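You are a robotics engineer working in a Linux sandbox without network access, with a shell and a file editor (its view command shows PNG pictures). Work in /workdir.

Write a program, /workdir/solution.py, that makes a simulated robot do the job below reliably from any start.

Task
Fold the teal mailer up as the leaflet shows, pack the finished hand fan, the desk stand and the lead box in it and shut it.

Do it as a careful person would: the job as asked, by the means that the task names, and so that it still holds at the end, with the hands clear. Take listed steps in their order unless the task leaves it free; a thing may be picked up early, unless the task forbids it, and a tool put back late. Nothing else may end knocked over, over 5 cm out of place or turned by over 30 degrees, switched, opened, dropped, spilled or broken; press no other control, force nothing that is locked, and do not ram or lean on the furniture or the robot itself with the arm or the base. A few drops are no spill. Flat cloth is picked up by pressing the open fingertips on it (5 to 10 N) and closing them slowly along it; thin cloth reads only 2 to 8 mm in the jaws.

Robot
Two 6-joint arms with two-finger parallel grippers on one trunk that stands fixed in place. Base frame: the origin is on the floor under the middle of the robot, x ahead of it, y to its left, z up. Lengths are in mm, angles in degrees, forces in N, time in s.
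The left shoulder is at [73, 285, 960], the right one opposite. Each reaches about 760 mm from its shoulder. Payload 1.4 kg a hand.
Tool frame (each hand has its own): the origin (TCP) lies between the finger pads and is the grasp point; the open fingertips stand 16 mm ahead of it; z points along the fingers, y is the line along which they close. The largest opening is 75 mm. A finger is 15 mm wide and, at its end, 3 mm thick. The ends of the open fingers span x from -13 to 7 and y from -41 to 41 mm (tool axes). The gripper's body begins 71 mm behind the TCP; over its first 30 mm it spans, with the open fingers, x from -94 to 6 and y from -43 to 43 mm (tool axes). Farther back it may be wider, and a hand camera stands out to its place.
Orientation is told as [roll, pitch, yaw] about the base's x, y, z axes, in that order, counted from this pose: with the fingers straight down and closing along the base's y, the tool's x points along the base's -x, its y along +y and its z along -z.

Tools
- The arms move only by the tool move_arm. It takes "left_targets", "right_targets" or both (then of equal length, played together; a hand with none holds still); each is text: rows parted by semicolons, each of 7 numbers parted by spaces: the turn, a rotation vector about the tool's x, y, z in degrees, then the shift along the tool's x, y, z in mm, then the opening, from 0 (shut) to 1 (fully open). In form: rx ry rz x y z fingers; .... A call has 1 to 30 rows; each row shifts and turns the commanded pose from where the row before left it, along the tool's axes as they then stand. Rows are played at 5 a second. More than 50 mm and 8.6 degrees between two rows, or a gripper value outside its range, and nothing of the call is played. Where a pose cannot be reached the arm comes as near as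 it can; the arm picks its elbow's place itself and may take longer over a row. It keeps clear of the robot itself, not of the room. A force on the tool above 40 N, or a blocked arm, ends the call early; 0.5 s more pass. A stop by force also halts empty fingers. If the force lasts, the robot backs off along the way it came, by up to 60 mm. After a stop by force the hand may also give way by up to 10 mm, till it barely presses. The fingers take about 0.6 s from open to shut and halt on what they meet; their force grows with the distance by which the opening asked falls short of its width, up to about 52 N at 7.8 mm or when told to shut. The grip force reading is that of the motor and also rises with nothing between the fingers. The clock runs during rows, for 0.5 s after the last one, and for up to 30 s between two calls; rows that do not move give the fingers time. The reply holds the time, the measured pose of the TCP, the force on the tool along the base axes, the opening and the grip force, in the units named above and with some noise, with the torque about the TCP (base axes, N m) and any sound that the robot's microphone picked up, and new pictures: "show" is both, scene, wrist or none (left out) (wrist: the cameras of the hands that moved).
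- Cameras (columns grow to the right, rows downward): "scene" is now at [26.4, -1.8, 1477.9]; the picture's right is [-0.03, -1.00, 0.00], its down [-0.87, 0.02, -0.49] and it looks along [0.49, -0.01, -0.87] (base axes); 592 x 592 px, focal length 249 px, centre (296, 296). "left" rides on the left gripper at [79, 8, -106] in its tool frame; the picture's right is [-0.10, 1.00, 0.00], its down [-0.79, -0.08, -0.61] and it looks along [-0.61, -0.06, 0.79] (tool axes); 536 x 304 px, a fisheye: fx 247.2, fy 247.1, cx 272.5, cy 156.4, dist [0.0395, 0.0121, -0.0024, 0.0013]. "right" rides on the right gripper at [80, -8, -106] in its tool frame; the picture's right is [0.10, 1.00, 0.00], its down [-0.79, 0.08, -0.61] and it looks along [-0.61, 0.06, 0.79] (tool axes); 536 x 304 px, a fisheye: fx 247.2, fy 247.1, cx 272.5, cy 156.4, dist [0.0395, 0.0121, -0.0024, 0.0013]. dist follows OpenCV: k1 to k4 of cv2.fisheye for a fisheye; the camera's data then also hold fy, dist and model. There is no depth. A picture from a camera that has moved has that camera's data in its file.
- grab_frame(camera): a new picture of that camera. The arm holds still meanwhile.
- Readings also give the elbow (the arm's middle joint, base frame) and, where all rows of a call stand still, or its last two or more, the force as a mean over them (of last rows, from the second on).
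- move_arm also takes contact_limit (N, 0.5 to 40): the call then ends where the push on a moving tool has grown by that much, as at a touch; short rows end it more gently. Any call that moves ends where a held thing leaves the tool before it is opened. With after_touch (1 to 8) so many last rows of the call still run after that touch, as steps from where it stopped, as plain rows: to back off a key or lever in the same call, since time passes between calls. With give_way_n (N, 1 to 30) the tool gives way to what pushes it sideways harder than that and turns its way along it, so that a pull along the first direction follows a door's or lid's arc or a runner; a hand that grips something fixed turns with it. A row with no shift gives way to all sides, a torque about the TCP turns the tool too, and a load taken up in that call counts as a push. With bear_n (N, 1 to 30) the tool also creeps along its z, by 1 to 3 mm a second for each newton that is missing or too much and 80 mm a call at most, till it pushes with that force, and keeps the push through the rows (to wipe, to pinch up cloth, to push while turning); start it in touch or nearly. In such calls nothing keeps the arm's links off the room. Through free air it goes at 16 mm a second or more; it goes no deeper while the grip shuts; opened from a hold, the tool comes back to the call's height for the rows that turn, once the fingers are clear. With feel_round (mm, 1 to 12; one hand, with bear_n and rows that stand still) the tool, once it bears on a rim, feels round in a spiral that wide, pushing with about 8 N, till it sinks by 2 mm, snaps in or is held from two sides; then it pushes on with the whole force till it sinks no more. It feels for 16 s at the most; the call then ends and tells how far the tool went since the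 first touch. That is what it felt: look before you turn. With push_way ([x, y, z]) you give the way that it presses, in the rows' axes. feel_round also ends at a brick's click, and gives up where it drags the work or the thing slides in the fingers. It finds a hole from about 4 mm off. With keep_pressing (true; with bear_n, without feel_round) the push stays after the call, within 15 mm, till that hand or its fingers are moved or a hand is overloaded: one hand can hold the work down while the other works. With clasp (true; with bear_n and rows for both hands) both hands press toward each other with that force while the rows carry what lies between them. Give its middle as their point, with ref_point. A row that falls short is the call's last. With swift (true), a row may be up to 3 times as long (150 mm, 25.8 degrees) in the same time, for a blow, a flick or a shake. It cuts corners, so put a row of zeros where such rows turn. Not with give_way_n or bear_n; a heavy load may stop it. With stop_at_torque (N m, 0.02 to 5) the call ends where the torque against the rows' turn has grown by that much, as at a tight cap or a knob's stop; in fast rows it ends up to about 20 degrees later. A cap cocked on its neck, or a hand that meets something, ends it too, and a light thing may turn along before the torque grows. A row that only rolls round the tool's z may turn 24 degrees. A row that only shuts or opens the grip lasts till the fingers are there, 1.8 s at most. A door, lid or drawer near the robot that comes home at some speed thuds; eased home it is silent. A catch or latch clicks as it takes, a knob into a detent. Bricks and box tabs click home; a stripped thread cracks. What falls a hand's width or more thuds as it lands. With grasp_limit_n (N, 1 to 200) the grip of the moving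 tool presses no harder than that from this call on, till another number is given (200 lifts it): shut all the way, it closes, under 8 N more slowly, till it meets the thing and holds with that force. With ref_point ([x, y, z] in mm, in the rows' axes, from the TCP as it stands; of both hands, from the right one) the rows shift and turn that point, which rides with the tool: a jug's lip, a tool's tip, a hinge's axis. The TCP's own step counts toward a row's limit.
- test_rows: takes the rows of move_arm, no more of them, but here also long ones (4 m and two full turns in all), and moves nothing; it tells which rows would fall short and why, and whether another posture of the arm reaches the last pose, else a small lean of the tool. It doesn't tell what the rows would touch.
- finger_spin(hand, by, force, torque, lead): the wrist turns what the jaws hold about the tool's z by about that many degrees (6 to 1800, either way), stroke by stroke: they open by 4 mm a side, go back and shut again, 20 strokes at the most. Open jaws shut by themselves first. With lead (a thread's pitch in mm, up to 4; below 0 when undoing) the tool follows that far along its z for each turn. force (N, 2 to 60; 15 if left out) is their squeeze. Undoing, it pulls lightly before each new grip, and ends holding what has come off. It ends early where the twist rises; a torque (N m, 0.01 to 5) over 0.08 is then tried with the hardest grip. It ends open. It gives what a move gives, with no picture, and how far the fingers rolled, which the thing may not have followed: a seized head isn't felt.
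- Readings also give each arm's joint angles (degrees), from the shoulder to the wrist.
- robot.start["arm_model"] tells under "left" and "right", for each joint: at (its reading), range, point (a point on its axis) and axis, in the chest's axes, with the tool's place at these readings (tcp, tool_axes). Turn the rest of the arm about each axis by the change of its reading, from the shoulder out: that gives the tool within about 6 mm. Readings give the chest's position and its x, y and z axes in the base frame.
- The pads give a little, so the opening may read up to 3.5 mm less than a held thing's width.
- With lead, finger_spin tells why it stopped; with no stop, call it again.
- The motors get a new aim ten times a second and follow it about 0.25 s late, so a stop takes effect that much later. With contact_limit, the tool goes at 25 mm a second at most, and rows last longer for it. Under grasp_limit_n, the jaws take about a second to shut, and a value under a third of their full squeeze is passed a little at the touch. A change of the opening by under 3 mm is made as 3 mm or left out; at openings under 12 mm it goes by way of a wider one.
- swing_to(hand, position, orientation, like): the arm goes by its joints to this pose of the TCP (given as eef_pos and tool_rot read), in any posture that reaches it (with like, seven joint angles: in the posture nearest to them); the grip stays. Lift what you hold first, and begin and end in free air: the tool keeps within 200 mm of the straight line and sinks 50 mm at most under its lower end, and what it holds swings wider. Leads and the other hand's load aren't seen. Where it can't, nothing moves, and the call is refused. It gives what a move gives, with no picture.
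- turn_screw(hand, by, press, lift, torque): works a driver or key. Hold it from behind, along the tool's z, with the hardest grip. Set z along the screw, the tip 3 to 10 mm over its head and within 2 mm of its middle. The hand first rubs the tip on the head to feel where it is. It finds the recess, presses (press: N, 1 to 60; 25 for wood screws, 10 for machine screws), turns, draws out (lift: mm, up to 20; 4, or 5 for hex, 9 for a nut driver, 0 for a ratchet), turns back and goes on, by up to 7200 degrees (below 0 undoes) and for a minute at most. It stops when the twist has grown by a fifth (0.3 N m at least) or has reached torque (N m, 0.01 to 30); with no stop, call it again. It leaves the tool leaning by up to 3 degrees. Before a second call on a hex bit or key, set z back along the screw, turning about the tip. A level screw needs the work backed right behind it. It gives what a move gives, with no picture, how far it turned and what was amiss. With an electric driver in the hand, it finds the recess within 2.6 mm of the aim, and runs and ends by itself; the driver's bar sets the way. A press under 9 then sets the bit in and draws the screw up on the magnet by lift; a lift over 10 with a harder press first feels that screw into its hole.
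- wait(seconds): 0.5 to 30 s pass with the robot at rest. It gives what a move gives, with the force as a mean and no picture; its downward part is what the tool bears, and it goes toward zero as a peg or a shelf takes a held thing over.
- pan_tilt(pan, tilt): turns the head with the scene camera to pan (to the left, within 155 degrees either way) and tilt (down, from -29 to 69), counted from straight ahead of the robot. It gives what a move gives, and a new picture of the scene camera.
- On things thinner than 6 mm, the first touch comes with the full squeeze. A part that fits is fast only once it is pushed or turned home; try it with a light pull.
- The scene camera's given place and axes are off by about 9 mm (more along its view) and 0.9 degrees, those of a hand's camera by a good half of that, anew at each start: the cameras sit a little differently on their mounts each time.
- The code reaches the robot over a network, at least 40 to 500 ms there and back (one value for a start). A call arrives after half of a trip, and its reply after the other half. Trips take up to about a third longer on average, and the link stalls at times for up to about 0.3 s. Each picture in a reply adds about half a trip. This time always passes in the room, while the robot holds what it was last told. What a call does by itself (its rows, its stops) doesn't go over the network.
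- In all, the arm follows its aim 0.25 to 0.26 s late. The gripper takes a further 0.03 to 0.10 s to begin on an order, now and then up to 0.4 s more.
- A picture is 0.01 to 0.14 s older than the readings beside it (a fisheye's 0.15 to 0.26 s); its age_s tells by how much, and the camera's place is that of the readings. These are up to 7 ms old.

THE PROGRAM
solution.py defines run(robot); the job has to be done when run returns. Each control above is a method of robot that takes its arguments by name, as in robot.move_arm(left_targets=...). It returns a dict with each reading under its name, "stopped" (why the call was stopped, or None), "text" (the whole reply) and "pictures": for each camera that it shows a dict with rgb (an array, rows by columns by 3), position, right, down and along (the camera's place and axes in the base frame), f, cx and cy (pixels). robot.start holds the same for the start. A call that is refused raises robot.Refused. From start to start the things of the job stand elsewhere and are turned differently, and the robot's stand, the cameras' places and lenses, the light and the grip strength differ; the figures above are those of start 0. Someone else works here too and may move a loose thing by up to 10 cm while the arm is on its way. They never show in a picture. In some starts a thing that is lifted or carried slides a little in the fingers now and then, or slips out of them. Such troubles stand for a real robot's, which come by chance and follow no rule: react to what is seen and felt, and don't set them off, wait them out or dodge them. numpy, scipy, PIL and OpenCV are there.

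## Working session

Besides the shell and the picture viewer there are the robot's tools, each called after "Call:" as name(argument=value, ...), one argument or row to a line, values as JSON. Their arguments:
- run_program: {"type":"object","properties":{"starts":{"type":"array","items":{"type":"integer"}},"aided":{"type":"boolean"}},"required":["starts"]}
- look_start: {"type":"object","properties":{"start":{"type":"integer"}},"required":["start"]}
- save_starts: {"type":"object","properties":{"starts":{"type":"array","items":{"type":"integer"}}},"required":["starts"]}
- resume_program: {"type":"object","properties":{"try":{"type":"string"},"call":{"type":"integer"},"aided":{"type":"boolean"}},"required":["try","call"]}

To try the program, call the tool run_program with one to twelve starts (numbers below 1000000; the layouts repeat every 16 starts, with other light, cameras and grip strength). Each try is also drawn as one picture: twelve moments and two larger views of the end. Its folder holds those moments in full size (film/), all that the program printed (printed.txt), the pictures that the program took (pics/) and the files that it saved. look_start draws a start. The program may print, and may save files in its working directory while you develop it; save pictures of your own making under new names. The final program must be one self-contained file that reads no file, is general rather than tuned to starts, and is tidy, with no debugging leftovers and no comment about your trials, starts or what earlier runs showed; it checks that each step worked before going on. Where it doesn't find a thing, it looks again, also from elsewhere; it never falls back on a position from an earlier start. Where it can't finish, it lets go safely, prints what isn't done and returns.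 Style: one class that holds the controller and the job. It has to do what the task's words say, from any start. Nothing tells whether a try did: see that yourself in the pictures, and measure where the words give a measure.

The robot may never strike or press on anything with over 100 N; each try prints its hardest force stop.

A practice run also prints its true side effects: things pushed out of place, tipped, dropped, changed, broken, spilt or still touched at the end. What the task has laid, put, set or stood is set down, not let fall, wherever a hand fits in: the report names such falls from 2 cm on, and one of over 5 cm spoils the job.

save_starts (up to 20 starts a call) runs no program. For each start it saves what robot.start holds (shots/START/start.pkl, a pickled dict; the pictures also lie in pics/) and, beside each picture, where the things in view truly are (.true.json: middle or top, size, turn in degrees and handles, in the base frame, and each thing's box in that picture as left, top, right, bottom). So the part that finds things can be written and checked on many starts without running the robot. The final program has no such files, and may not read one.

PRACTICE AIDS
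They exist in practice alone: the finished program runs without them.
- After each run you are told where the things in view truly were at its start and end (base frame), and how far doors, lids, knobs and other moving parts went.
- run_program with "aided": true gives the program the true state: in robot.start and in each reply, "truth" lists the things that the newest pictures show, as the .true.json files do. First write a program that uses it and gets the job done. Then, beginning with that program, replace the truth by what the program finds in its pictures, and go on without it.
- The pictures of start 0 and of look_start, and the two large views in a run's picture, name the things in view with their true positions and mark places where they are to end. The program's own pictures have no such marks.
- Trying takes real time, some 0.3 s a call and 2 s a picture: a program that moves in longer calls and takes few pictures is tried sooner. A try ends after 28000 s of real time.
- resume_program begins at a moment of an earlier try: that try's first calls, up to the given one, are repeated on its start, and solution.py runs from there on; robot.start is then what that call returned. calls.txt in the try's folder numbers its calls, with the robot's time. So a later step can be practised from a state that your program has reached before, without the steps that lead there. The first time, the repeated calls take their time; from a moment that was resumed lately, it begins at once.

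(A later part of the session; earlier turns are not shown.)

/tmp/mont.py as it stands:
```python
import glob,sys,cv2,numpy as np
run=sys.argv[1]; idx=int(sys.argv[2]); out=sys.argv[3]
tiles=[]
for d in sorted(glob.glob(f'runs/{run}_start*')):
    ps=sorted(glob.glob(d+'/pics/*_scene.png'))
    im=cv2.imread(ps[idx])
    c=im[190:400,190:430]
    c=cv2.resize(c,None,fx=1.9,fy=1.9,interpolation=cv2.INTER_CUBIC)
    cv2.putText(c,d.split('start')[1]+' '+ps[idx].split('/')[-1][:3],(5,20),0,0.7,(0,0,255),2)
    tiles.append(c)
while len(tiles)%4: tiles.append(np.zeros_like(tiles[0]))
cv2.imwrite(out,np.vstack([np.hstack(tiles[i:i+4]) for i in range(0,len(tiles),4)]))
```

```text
truly, parts that move: teal mailer front wall turns from 90 (shut) to 0 (open) degrees: 0 at the start, 0 to 108.5 on the way, 89.3 at the end; teal mailer left front ear turns from 90 (shut) to 0 (open) degrees: -0 at the start, -0 to 170.9 on the way, 89.6 at the end; teal mailer right front ear turns from 90 (shut) to 0 (open) degrees: -0 at the start, -0 to 169.5 on the way, 89.6 at the end; teal mailer right wall top turns from 90 (shut) to 0 (open) degrees: 0 at the start, 0 to 88.3 on the way, 81.4 at the end; teal mailer right inner wall turns from 90 (shut) to 0 (open) degrees: 0 at the start, 0 to 113.9 on the way, 97.9 at the end; teal mailer right outer wall turns from 90 (shut) to 0 (open) degrees: 0 at the start, 0 to 90.4 on the way, 89.6 at the end; teal mailer left outer wall turns from 90 (shut) to 0 (open) degrees: 0 at the start, -1.7 to 90.5 on the way, 89.6 at the end; teal mailer left wall top turns from 90 (shut) to 0 (open) degrees: 0 at the start, 0 to 90.9 on the way, 80.7 at the end
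The mailer is folded, packed and shut.

start 408: the program ran to its end; ended at 816 s after 436 calls; force stops 0; side effects: none; picture: runs/109_start408/film.png
truly, at the start (base frame, mm): teal mailer middle [316.0, 75.0, 741.0], turned -104.0 degrees; finished hand fan middle [578.0, 304.0, 762.0], turned -161.0 degrees; teal mailer inside top [320.0, 74.0, 743.0], turned -104.0 degrees; desk stand middle [557.0, -233.0, 753.0], turned 45.0 degrees; lead box middle [379.0, -192.0, 751.0], turned 150.0 degrees; teal mailer front wall middle [222.0, 98.0, 741.0], turned to 0.0 degrees (shut 90.0, open 0.0); teal mailer left outer wall middle [350.0, 217.0, 741.0], turned to 0.0 degrees (shut 90.0, open 0.0); teal mailer right wall top middle [273.0, -101.0, 741.0], turned to 0.0 degrees (shut 90.0, open 0.0); teal mailer right inner wall middle [265.0, -136.0, 741.0], turned to 0.0 degrees (shut 90.0, open 0.0); teal mailer right outer wall middle [281.0, -66.0, 741.0], turned to 0.0 degrees (shut 90.0, open 0.0); teal mailer right back ear middle [376.0, -82.0, 741.0], turned to 0.0 degrees (shut 90.0, open 0.0); teal mailer left front ear middle [256.0, 233.0, 741.0], turned to -0.0 degrees (shut 90.0, open 0.0); teal mailer back wall middle [410.0, 53.0, 741.0], turned to -0.0 degrees (shut 90.0, open 0.0); teal mailer left wall top middle [359.0, 252.0, 741.0], turned to 0.0 degrees (shut 90.0, open 0.0); teal mailer left back ear middle [441.0, 188.0, 741.0], turned to 0.0 degrees (shut 90.0, open 0.0); teal mailer right front ear middle [191.0, -37.0, 741.0], turned to -0.0 degrees (shut 90.0, open 0.0)
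truly, at the end (base frame, mm): finished hand fan middle [407.0, -14.0, 765.0], turned -86.0 degrees; folded orange t-shirt middle [410.0, -474.0, 769.0], turned -89.0 degrees; folded orange t-shirt middle [416.0, -482.0, 749.0], turned -91.0 degrees; black charging lead middle [329.0, 663.0, 742.0]; narrow black plug middle [451.0, 638.0, 745.0], turned -90.0 degrees; teal mailer right wall top middle [429.0, -121.0, 807.0], turned to 82.5 degrees (shut 90.0, open 0.0); teal mailer right outer wall middle [430.0, -125.0, 774.0], turned to 89.6 degrees (shut 90.0, open 0.0); wide black plug middle [452.0, 686.0, 745.0], turned -90.0 degrees; teal mailer left wall top middle [419.0, 99.0, 807.0], turned to 82.0 degrees (shut 90.0, open 0.0); teal mailer right inner wall middle [429.0, -118.0, 775.0], turned to 96.8 degrees (shut 90.0, open 0.0); teal mailer left outer wall middle [419.0, 102.0, 774.0], turned to 89.6 degrees (shut 90.0, open 0.0); teal mailer left inner wall middle [419.0, 95.0, 775.0], turned to 97.3 degrees (shut 90.0, open 0.0); teal mailer left lid wing middle [419.0, 91.0, 780.0], turned to 89.1 degrees (shut 90.0, open 0.0)
truly, parts that move: teal mailer front wall turns from 90 (shut) to 0 (open) degrees: 0 at the start, 0 to 108.3 on the way, 89.2 at the end; teal mailer left outer wall turns from 90 (shut) to 0 (open) degrees: 0 at the start, -0.1 to 90.6 on the way, 89.6 at the end; teal mailer right wall top turns from 90 (shut) to 0 (open) degrees: 0 at the start, 0 to 90.7 on the way, 82.5 at the end; teal mailer right inner wall turns from 90 (shut) to 0 (open) degrees: 0 at the start, 0 to 114.4 on the way, 96.8 at the end; teal mailer right outer wall turns from 90 (shut) to 0 (open) degrees: 0 at the start, 0 to 90.6 on the way,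 89.6 at the end; teal mailer right back ear turns from 90 (shut) to 0 (open) degrees: 0 at the start, -35.1 to 147.6 on the way, 89.6 at the end; teal mailer left front ear turns from 90 (shut) to 0 (open) degrees: -0 at the start, -0 to 89.6 on the way, 89.6 at the end; teal mailer back wall turns from 90 (shut) to 0 (open) degrees: -0 at the start, -0.1 to 92.1 on the way, 90.8 at the end
The mailer is folded, packed and shut.

start 409: the program ran to its end; ended at 818 s after 428 calls; force stops 0; side effects: none; picture: runs/109_start409/film.png
truly, at the start (base frame, mm): teal mailer middle [369.0, 54.0, 741.0], turned -67.0 degrees; finished hand fan middle [542.0, 347.0, 762.0], turned 111.0 degrees; teal mailer inside top [373.0, 56.0, 743.0], turned -67.0 degrees; desk stand middle [287.0, -256.0, 753.0], turned 124.0 degrees; lead box middle [595.0, -168.0, 751.0], turned 179.0 degrees; teal mailer right front ear middle [337.0, -111.0, 741.0], turned to -0.0 degrees (shut 90.0, open 0.0); teal mailer left outer wall middle [311.0, 188.0, 741.0], turned to 0.0 degrees (shut 90.0, open 0.0); teal mailer left wall top middle [297.0, 221.0, 741.0], turned to 0.0 degrees (shut 90.0, open 0.0); teal mailer left back ear middle [401.0, 219.0, 741.0], turned to 0.0 degrees (shut 90.0, open 0.0); teal mailer left inner wall middle [283.0, 253.0, 741.0], turned to 0.0 degrees (shut 90.0, open 0.0); teal mailer right outer wall middle [427.0, -80.0, 741.0], turned to 0.0 degrees (shut 90.0, open 0.0); teal mailer left front ear middle [227.0, 143.0, 741.0], turned to -0.0 degrees (shut 90.0, open 0.0); teal mailer right wall top middle [442.0, -113.0, 741.0], turned to 0.0 degrees (shut 90.0, open 0.0); teal mailer front wall middle [281.0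, 16.0, 741.0], turned to 0.0 degrees (shut 90.0, open 0.0); teal mailer right inner wall middle [456.0, -145.0, 741.0], turned to 0.0 degrees (shut 90.0, open 0.0); teal mailer back wall middle [458.0, 93.0, 741.0], turned to -0.0 degrees (shut 90.0, open 0.0)
truly, at the end (base frame, mm): finished hand fan middle [376.0, -24.0, 765.0], turned -87.0 degrees; folded orange t-shirt middle [407.0, -481.0, 769.0], turned -90.0 degrees; folded orange t-shirt middle [414.0, -486.0, 749.0], turned -92.0 degrees; black charging lead middle [329.0, 663.0, 742.0]; teal mailer right wall top middle [403.0, -132.0, 807.0], turned to 83.3 degrees (shut 90.0, open 0.0); narrow black plug middle [451.0, 638.0, 745.0], turned -90.0 degrees; teal mailer right outer wall middle [404.0, -136.0, 774.0], turned to 89.6 degrees (shut 90.0, open 0.0); teal mailer right inner wall middle [403.0, -129.0, 775.0], turned to 96.0 degrees (shut 90.0, open 0.0); teal mailer right lid wing middle [403.0, -125.0, 780.0], turned to 89.1 degrees (shut 90.0, open 0.0); teal mailer left wall top middle [386.0, 87.0, 807.0], turned to 80.9 degrees (shut 90.0, open 0.0); wide black plug middle [452.0, 686.0, 745.0], turned -90.0 degrees; teal mailer left outer wall middle [386.0, 91.0, 774.0], turned to 89.6 degrees (shut 90.0, open 0.0); teal mailer left inner wall middle [387.0, 84.0, 776.0], turned to 98.4 degrees (shut 90.0, open 0.0); teal mailer left lid wing middle [387.0, 80.0, 780.0], turned to 89.1 degrees (shut 90.0, open 0.0)
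truly, parts that move: teal mailer right front ear turns from 90 (shut) to 0 (open) degrees: -0 at the start, -0 to 172 on the way, 89.6 at the end; teal mailer left outer wall turns from 90 (shut) to 0 (open) degrees: 0 at the start, -0.8 to 90.5 on the way, 89.6 at the end; teal mailer left wall top turns from 90 (shut) to 0 (open) degrees: 0 at the start, 0 to 92.2 on the way, 80.9 at the end; teal mailer left back ear turns from 90 (shut) to 0 (open) degrees: 0 at the start, -27.8 to 168.9 on the way, 89.6 at the end; teal mailer left inner wall turns from 90 (shut) to 0 (open) degrees: 0 at the start, 0 to 113.9 on the way, 98.4 at the end; teal mailer right outer wall turns from 90 (shut) to 0 (open) degrees: 0 at the start, 0 to 90.6 on the way, 89.6 at the end; teal mailer left front ear turns from 90 (shut) to 0 (open) degrees: -0 at the start, -0 to 3.3 on the way, 1.2 at the end; teal mailer right wall top turns from 90 (shut) to 0 (open) degrees: 0 at the start, 0 to 90.9 on the way, 83.3 at the end
The mailer is folded, packed and shut.

start 410: the program ran to its end; ended at 814 s after 446 calls; force stops 0; side effects: none; picture: runs/109_start410/film.png
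truly, at the start (base frame, mm): teal mailer middle [395.0, 107.0, 741.0], turned -100.0 degrees; finished hand fan middle [456.0, 464.0, 762.0], turned -155.0 degrees; teal mailer inside top [399.0, 107.0, 743.0], turned -100.0 degrees; desk stand middle [418.0, -201.0, 753.0], turned -65.0 degrees; lead box middle [625.0, -131.0, 751.0], turned 55.0 degrees; teal mailer right front ear middle [277.0, -13.0, 741.0], turned to -0.0 degrees (shut 90.0, open 0.0); teal mailer right wall top middle [364.0, -72.0, 741.0], turned to 0.0 degrees (shut 90.0, open 0.0); teal mailer right outer wall middle [370.0, -37.0, 741.0], turned to 0.0 degrees (shut 90.0, open 0.0); teal mailer right inner wall middle [358.0, -107.0, 741.0], turned to 0.0 degrees (shut 90.0, open 0.0); teal mailer front wall middle [300.0, 123.0, 741.0], turned to 0.0 degrees (shut 90.0, open 0.0); teal mailer left front ear middle [324.0, 260.0, 741.0], turned to -0.0 degrees (shut 90.0, open 0.0); teal mailer right back ear middle [465.0, -45.0, 741.0], turned to 0.0 degrees (shut 90.0, open 0.0); teal mailer left outer wall middle [419.0, 251.0, 741.0], turned to 0.0 degrees (shut 90.0, open 0.0); teal mailer left wall top middle [425.0, 286.0, 741.0], turned to 0.0 degrees (shut 90.0, open 0.0); teal mailer back wall middle [490.0, 91.0, 741.0], turned to -0.0 degrees (shut 90.0, open 0.0); teal mailer left inner wall middle [431.0, 321.0, 741.0], turned to 0.0 degrees (shut 90.0, open 0.0)
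truly, at the end (base frame, mm): finished hand fan middle [407.0, -23.0, 765.0], turned -87.0 degrees; folded orange t-shirt middle [459.0, -430.0, 769.0], turned -89.0 degrees; folded orange t-shirt middle [466.0, -434.0, 749.0], turned -92.0 degrees; black charging lead middle [379.0, 713.0, 742.0]; teal mailer right wall top middle [433.0, -130.0, 807.0], turned to 79.6 degrees (shut 90.0, open 0.0); teal mailer right outer wall middle [433.0, -133.0, 774.0], turned to 89.7 degrees (shut 90.0, open 0.0); teal mailer right inner wall middle [433.0, -126.0, 776.0], turned to 99.7 degrees (shut 90.0, open 0.0); teal mailer left wall top middle [419.0, 90.0, 807.0], turned to 80.7 degrees (shut 90.0, open 0.0); teal mailer left outer wall middle [419.0, 93.0, 774.0], turned to 89.6 degrees (shut 90.0, open 0.0); teal mailer left inner wall middle [419.0, 86.0, 776.0], turned to 98.5 degrees (shut 90.0, open 0.0); teal mailer left lid wing middle [420.0, 82.0, 780.0], turned to 89.1 degrees (shut 90.0, open 0.0); narrow black plug middle [501.0, 688.0, 745.0], turned -90.0 degrees
truly, parts that move: teal mailer right front ear turns from 90 (shut) to 0 (open) degrees: -0 at the start, -0 to 155 on the way, 89.6 at the end; teal mailer right wall top turns from 90 (shut) to 0 (open) degrees: 0 at the start, 0 to 84.2 on the way, 79.6 at the end; teal mailer right outer wall turns from 90 (shut) to 0 (open) degrees: 0 at the start, 0 to 90.4 on the way, 89.7 at the end; teal mailer right inner wall turns from 90 (shut) to 0 (open) degrees: 0 at the start, 0 to 113.3 on the way, 99.7 at the end; teal mailer front wall turns from 90 (shut) to 0 (open) degrees: 0 at the start, 0 to 107.7 on the way, 89.2 at the end; teal mailer left front ear turns from 90 (shut) to 0 (open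) degrees: -0 at the start, -0 to 163 on the way, 89.6 at the end; teal mailer right back ear turns from 90 (shut) to 0 (open) degrees: 0 at the start, -27.9 to 153.2 on the way, 89.6 at the end; teal mailer left outer wall turns from 90 (shut) to 0 (open) degrees: 0 at the start, -1.2 to 90.5 on the way, 89.6 at the end
The mailer is folded, packed and shut.
```

```bash
cd /workdir; python3 /tmp/mont.py 109 -1 /tmp/e109.png; python3 /tmp/mont.py 109 -11 /tmp/p109.png; python3 /tmp/mont.py 108 -1 /tmp/e108.png; python3 /tmp/mont.py 107 -1 /tmp/e107.png; ls runs/109_start400 runs/109_start400/film; grep -n "def fold_ear(" -A42 solution.py
```

```text
runs/109_start400:
calls.txt
film
film.png
pics
printed.txt
solution.py

runs/109_start400/film:
00_0s.png
01_76s.png
02_117s.png
03_194s.png
04_267s.png
05_384s.png
06_453s.png
07_558s.png
08_601s.png
09_687s.png
10_713s.png
11_759s.png
1075:    def fold_ear(self, hand, end, far=158):
1076-        """Push the back ear (end 1) or the front ear (end -1) far in, so that it springs back to square."""
1077-        def way(a, radius=44, up=0.0, force=0.0):
1078-            along, inward = vec(-end * sind(a), cosd(a), 0), vec(-end * cosd(a), -sind(a), 0)
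1079-            lean = [np.interp(a, (0, 90, 150), part) for part in zip(*leans)]
1080-            return vec(64 * end, 109.8, height + up) + radius * along - 7 * inward, lean, 0, force * inward
1081-
1082-        def short():
1083-            x, y, _ = self.where(hand) * (-end, SIDE[hand], 1) + (64, -109.8, 0)
1084-            if math.hypot(x, y) < 28:                        # caught near the crease
1085-                return 75
1086-            return far + 90 - (math.degrees(math.atan2(x, y) + math.asin(ahead / math.hypot(x, y))) + 90) % 360
1087-
1088-        leans = [(46, 30, -15), (43, 34, -32), (42, 36, -40)] if end > 0 else [(14, 14, 0), (20, 28, 0), (24, 18, 0)]
1089-        height, ahead, clear = (32, 1.5, 127) if end > 0 else (45, 15, 103)
1090-        behind = [((clear * end, 205, height + 18), leans[0]), ((clear * end, 152, height), leans[0])]
1091-        for _ in range(3):
1092-            self.go(hand, ((60 * end, 235, 115), leans[0], 0), behind[0], step=35)
1093-            aim = far - 22
1094-            self.go(hand, behind[1], *[way(a, force=1 + a / 100) for a in np.linspace(0, aim, 10)], step=14)
1095-            for _ in range(3):
1096-                if not 2 < short() < 60:
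1097-                    break
1098-                aim += min(short(), 20)
1099-                self.go(hand, way(aim, force=2.5), step=6)
1100-            self.call('wait', seconds=3)
1101-            missing = short()
1102-            way_out = [way(120), way(90, up=15)] if missing < 90 else behind[::-1]
1103-            self.go(hand, *way_out, ((0, 185, 95), (25, 24, 0)), step=20)
1104-            if missing < 12:
1105-                return
1106-            self.follow_grip()
1107-        raise RuntimeError(f'an ear on the {hand} does not fold in')
1108-
1109-    def fold_ears(self, hand):
1110-        self.fold_ear(hand, 1)
1111-        self.fold_ear(hand, -1)
1112-        self.angles.update({hand + '_back_ear': 90, hand + '_front_ear': 90})
1113-
1114-    def dress_back_wall(self, hand):
1115-        """Set the back wall upright again where folding the ears has pushed it back."""
1116-        way = self.on_wing
1117-        self.steer(self.steady(70))
```

View /tmp/e109.png

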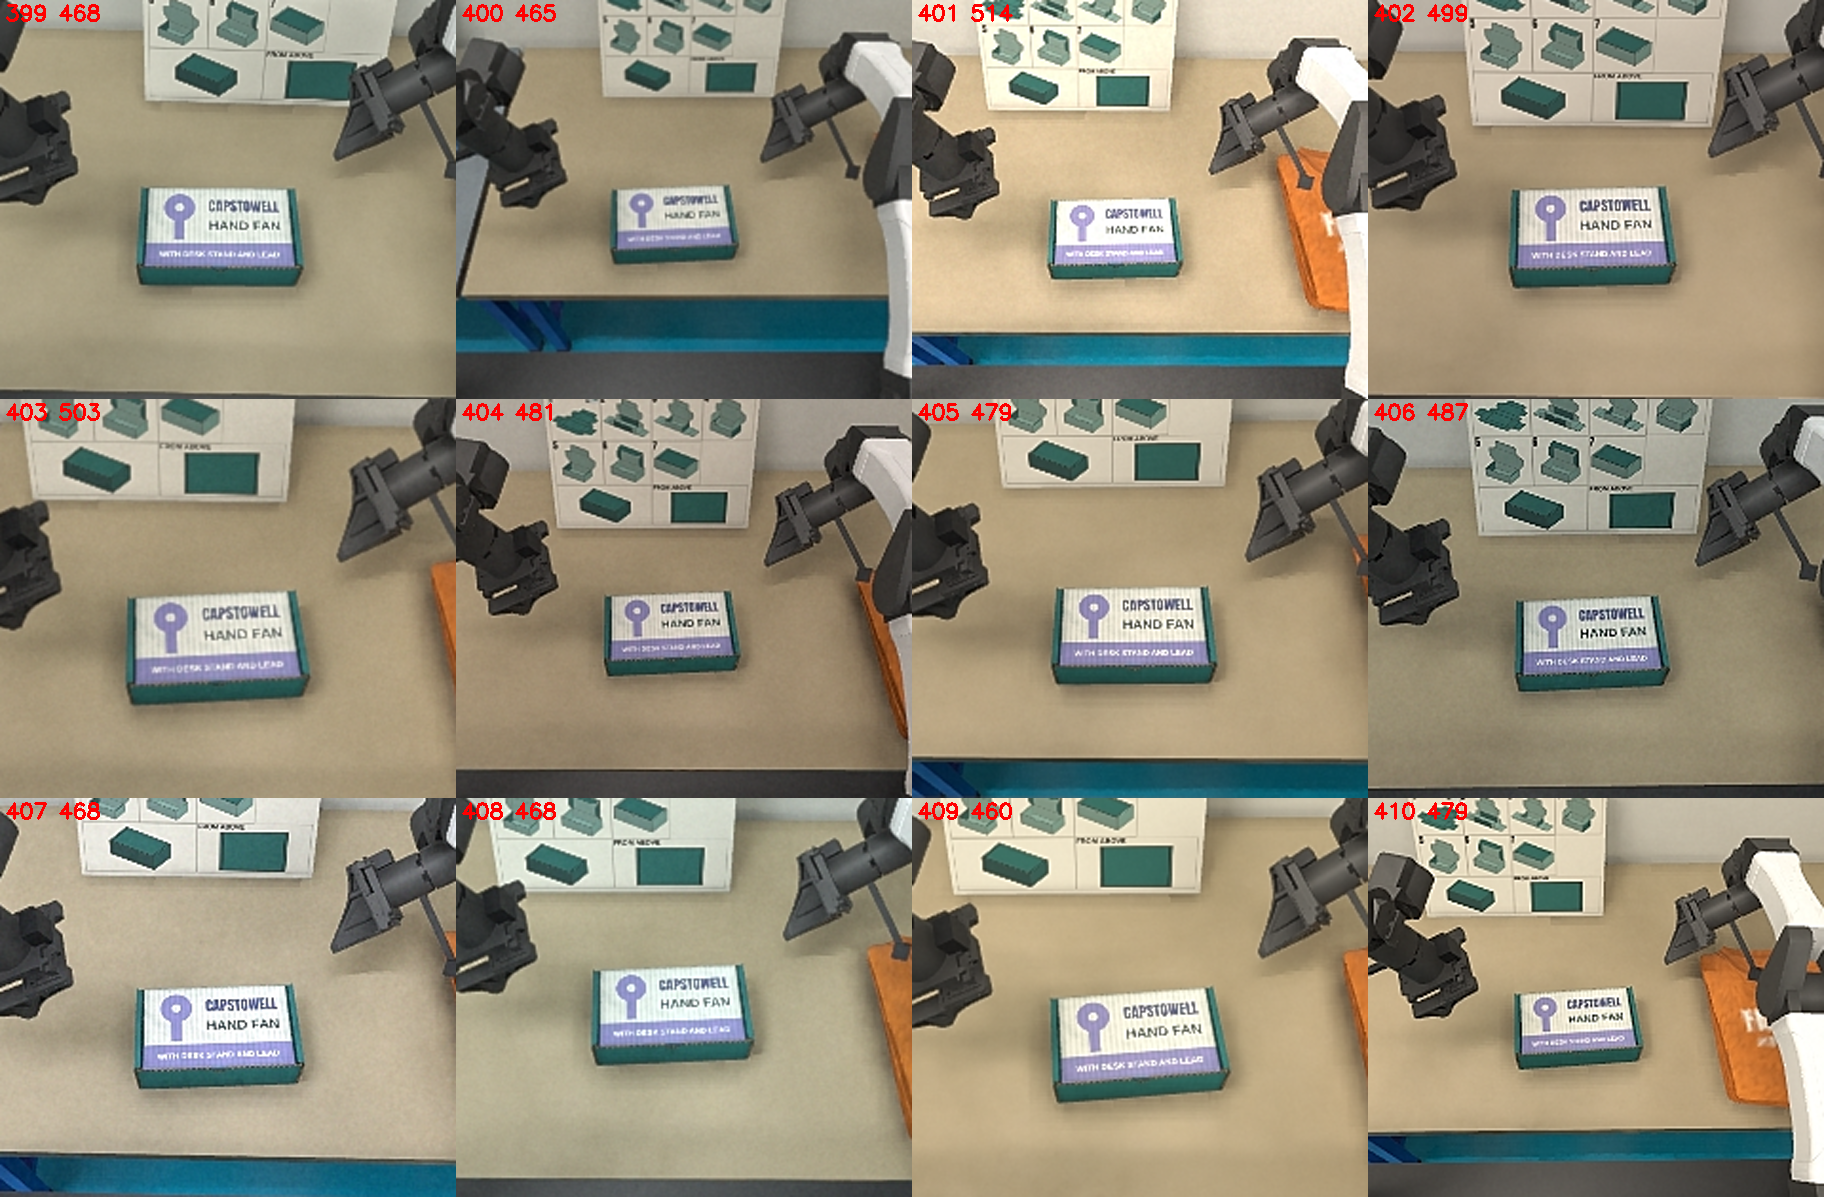

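View /workdir/runs/109_start400/film.png

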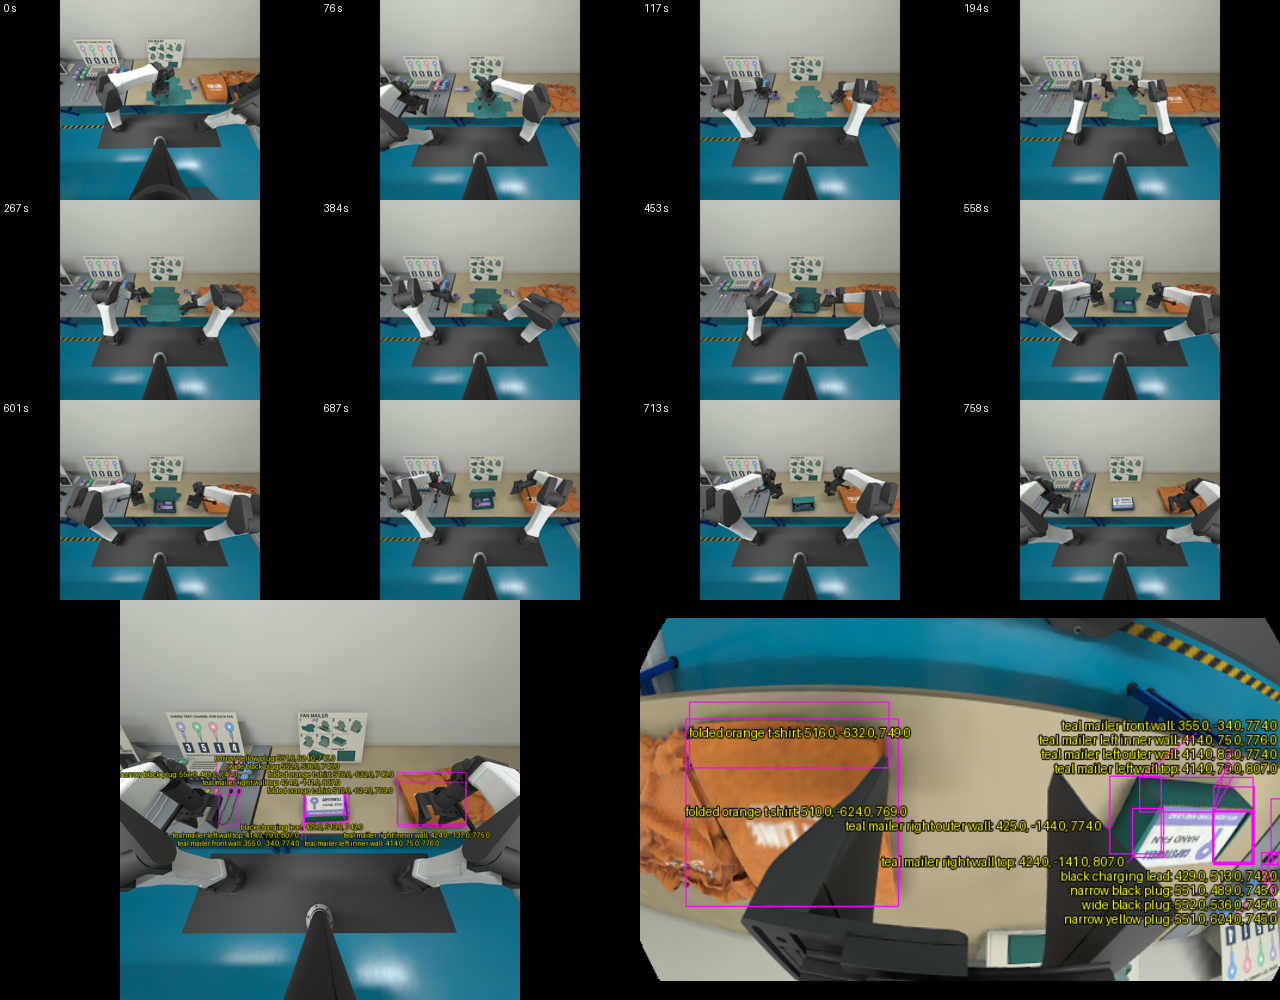

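View /tmp/p109.png

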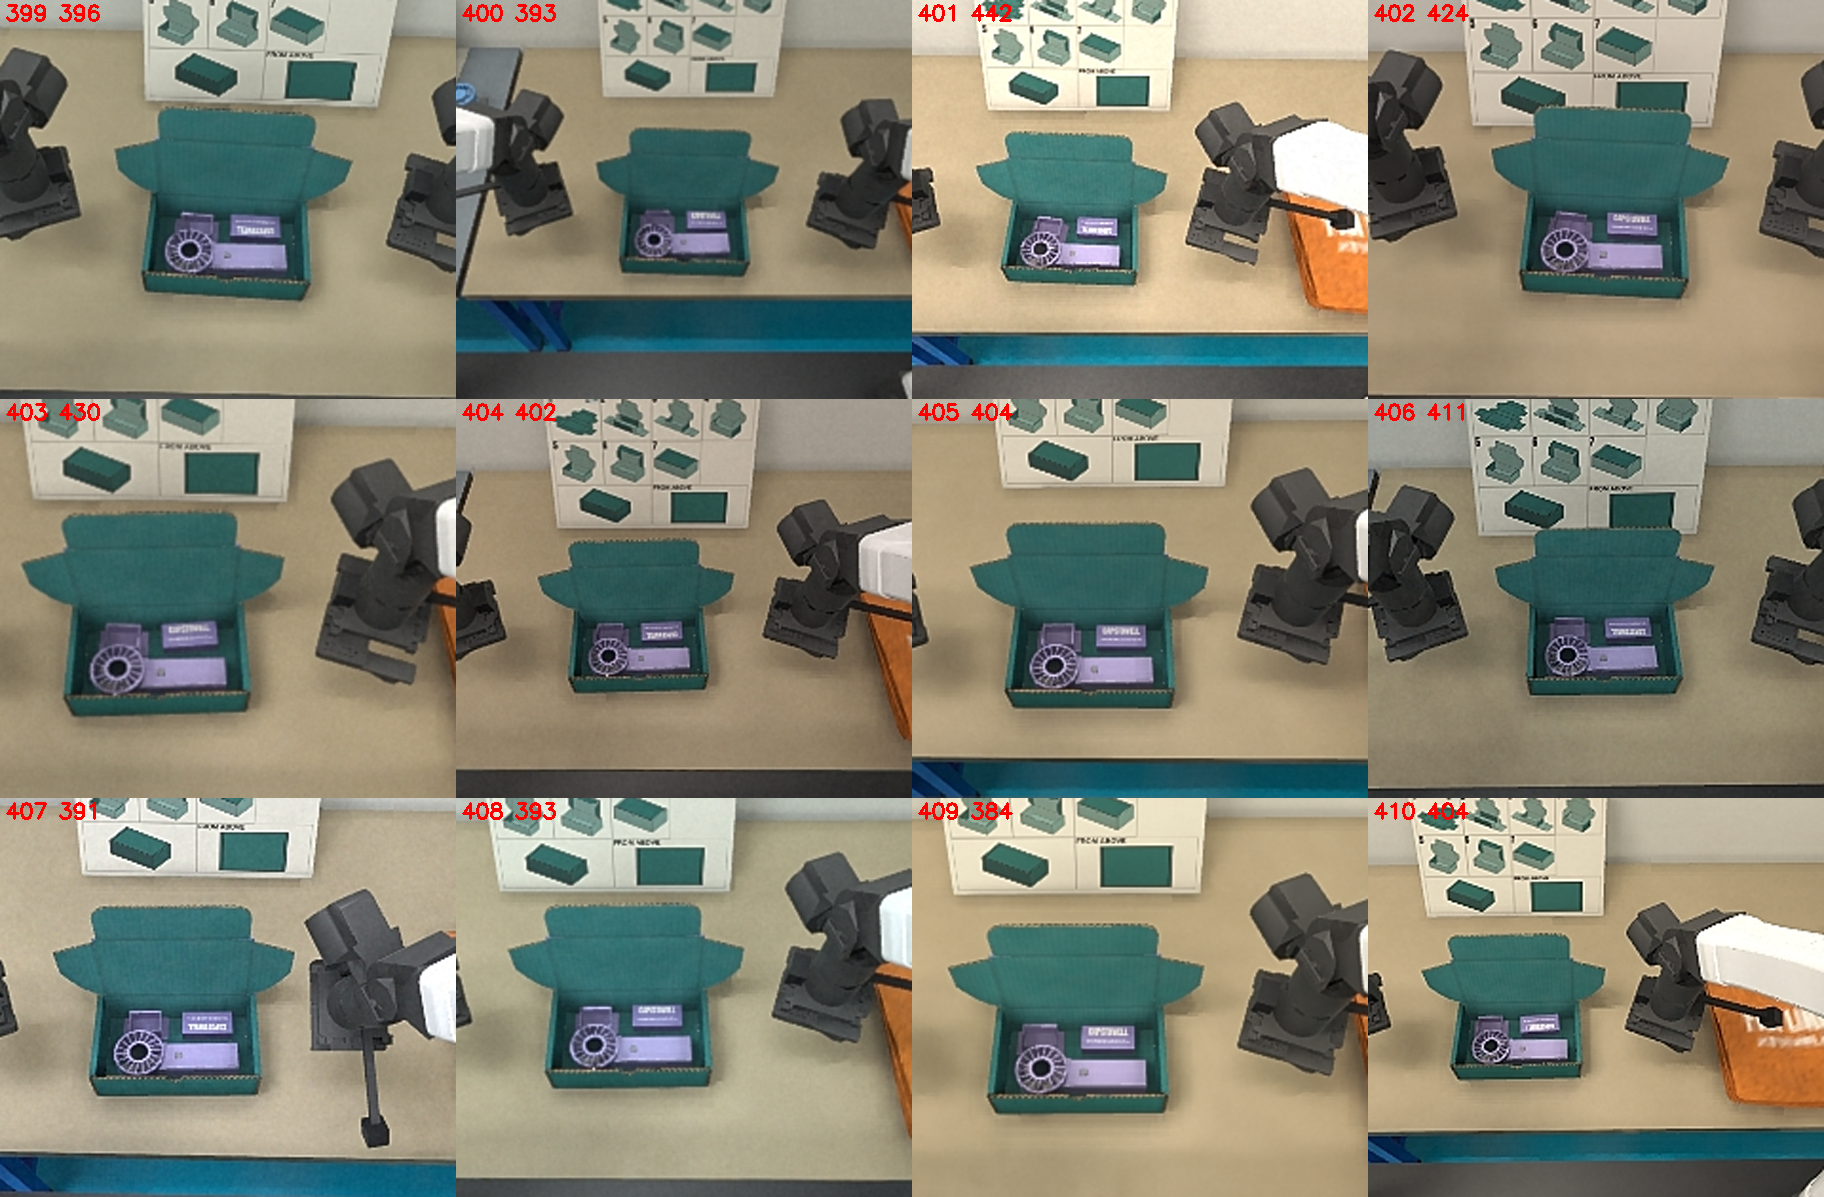

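```bash
cd /workdir; cmp solution.py runs/109_start400/solution.py && echo same; python3 - <<'E'
import glob,cv2,numpy as np
rows=[]
for s in (400,401,409):
    ps=sorted(glob.glob(f'runs/109_start{s}/pics/*_scene.png'))
    t=[]
    for i in (-18,-17,-16,-11,-1):
        c=cv2.imread(ps[i])[250:375,215:385]
        c=cv2.resize(c,None,fx=2.3,fy=2.3,interpolation=cv2.INTER_CUBIC)
        cv2.putText(c,f'{s} '+ps[i].split('/')[-1][:3],(5,20),0,0.7,(0,0,255),2); t.append(c)
    rows.append(np.hstack(t))
cv2.imwrite('/tmp/ears.png',np.vstack(rows))
E
```

```text
same
```

View /tmp/ears.png

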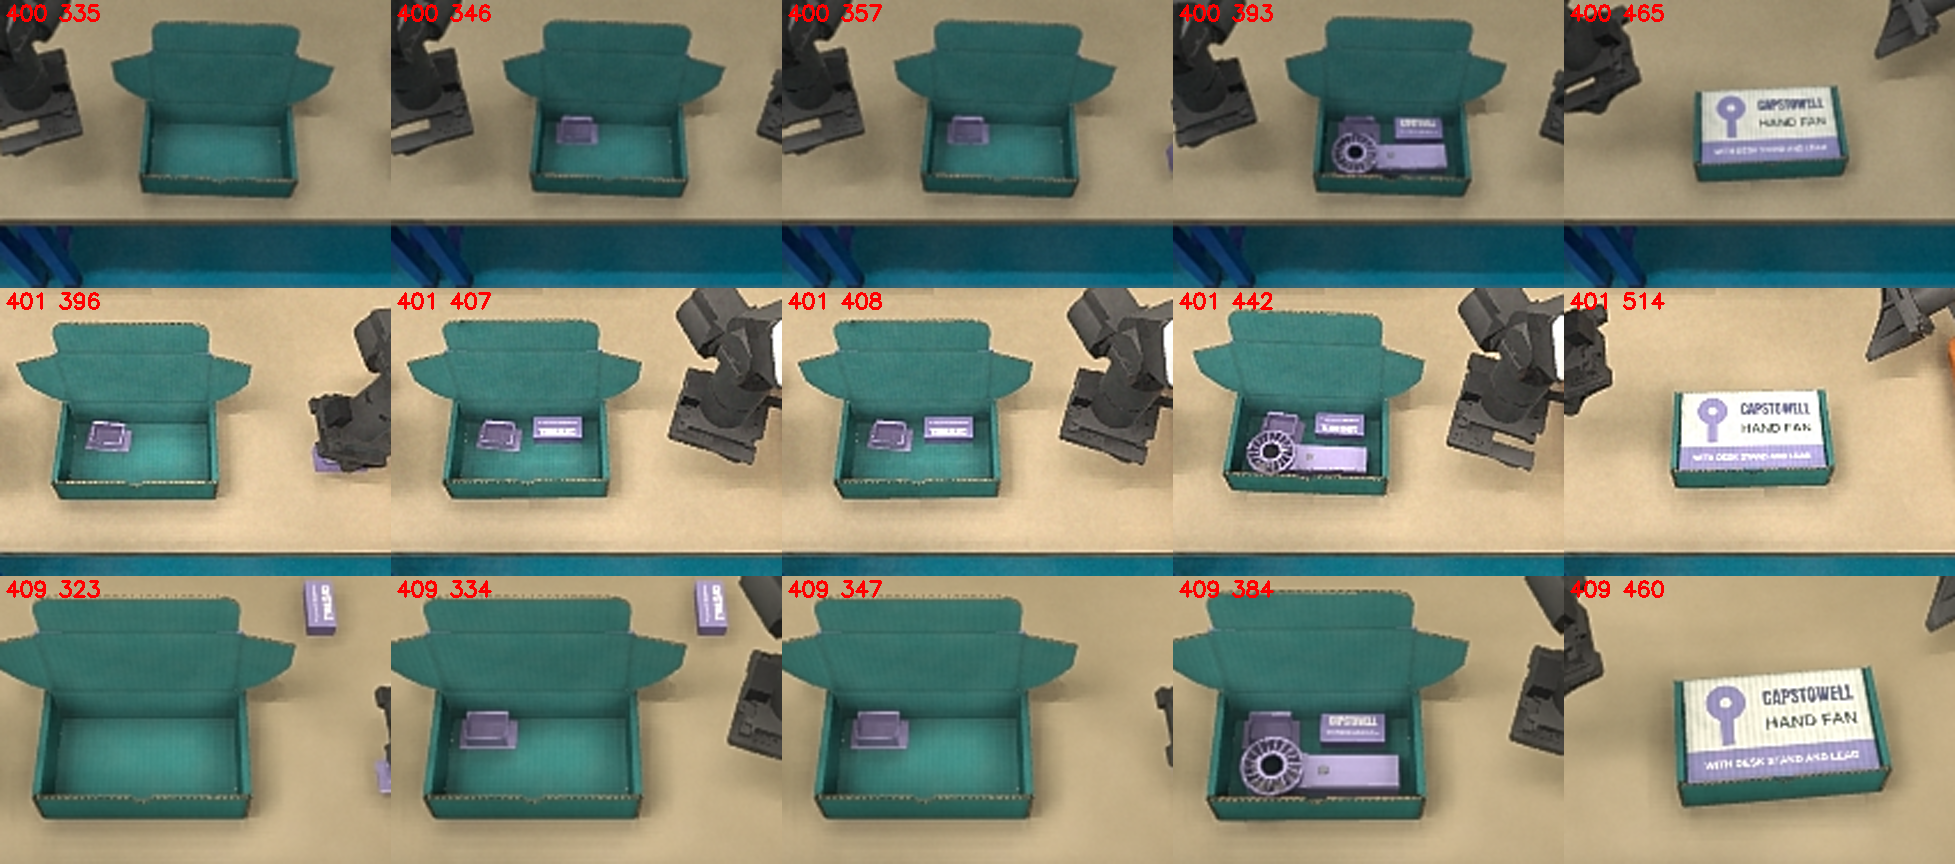

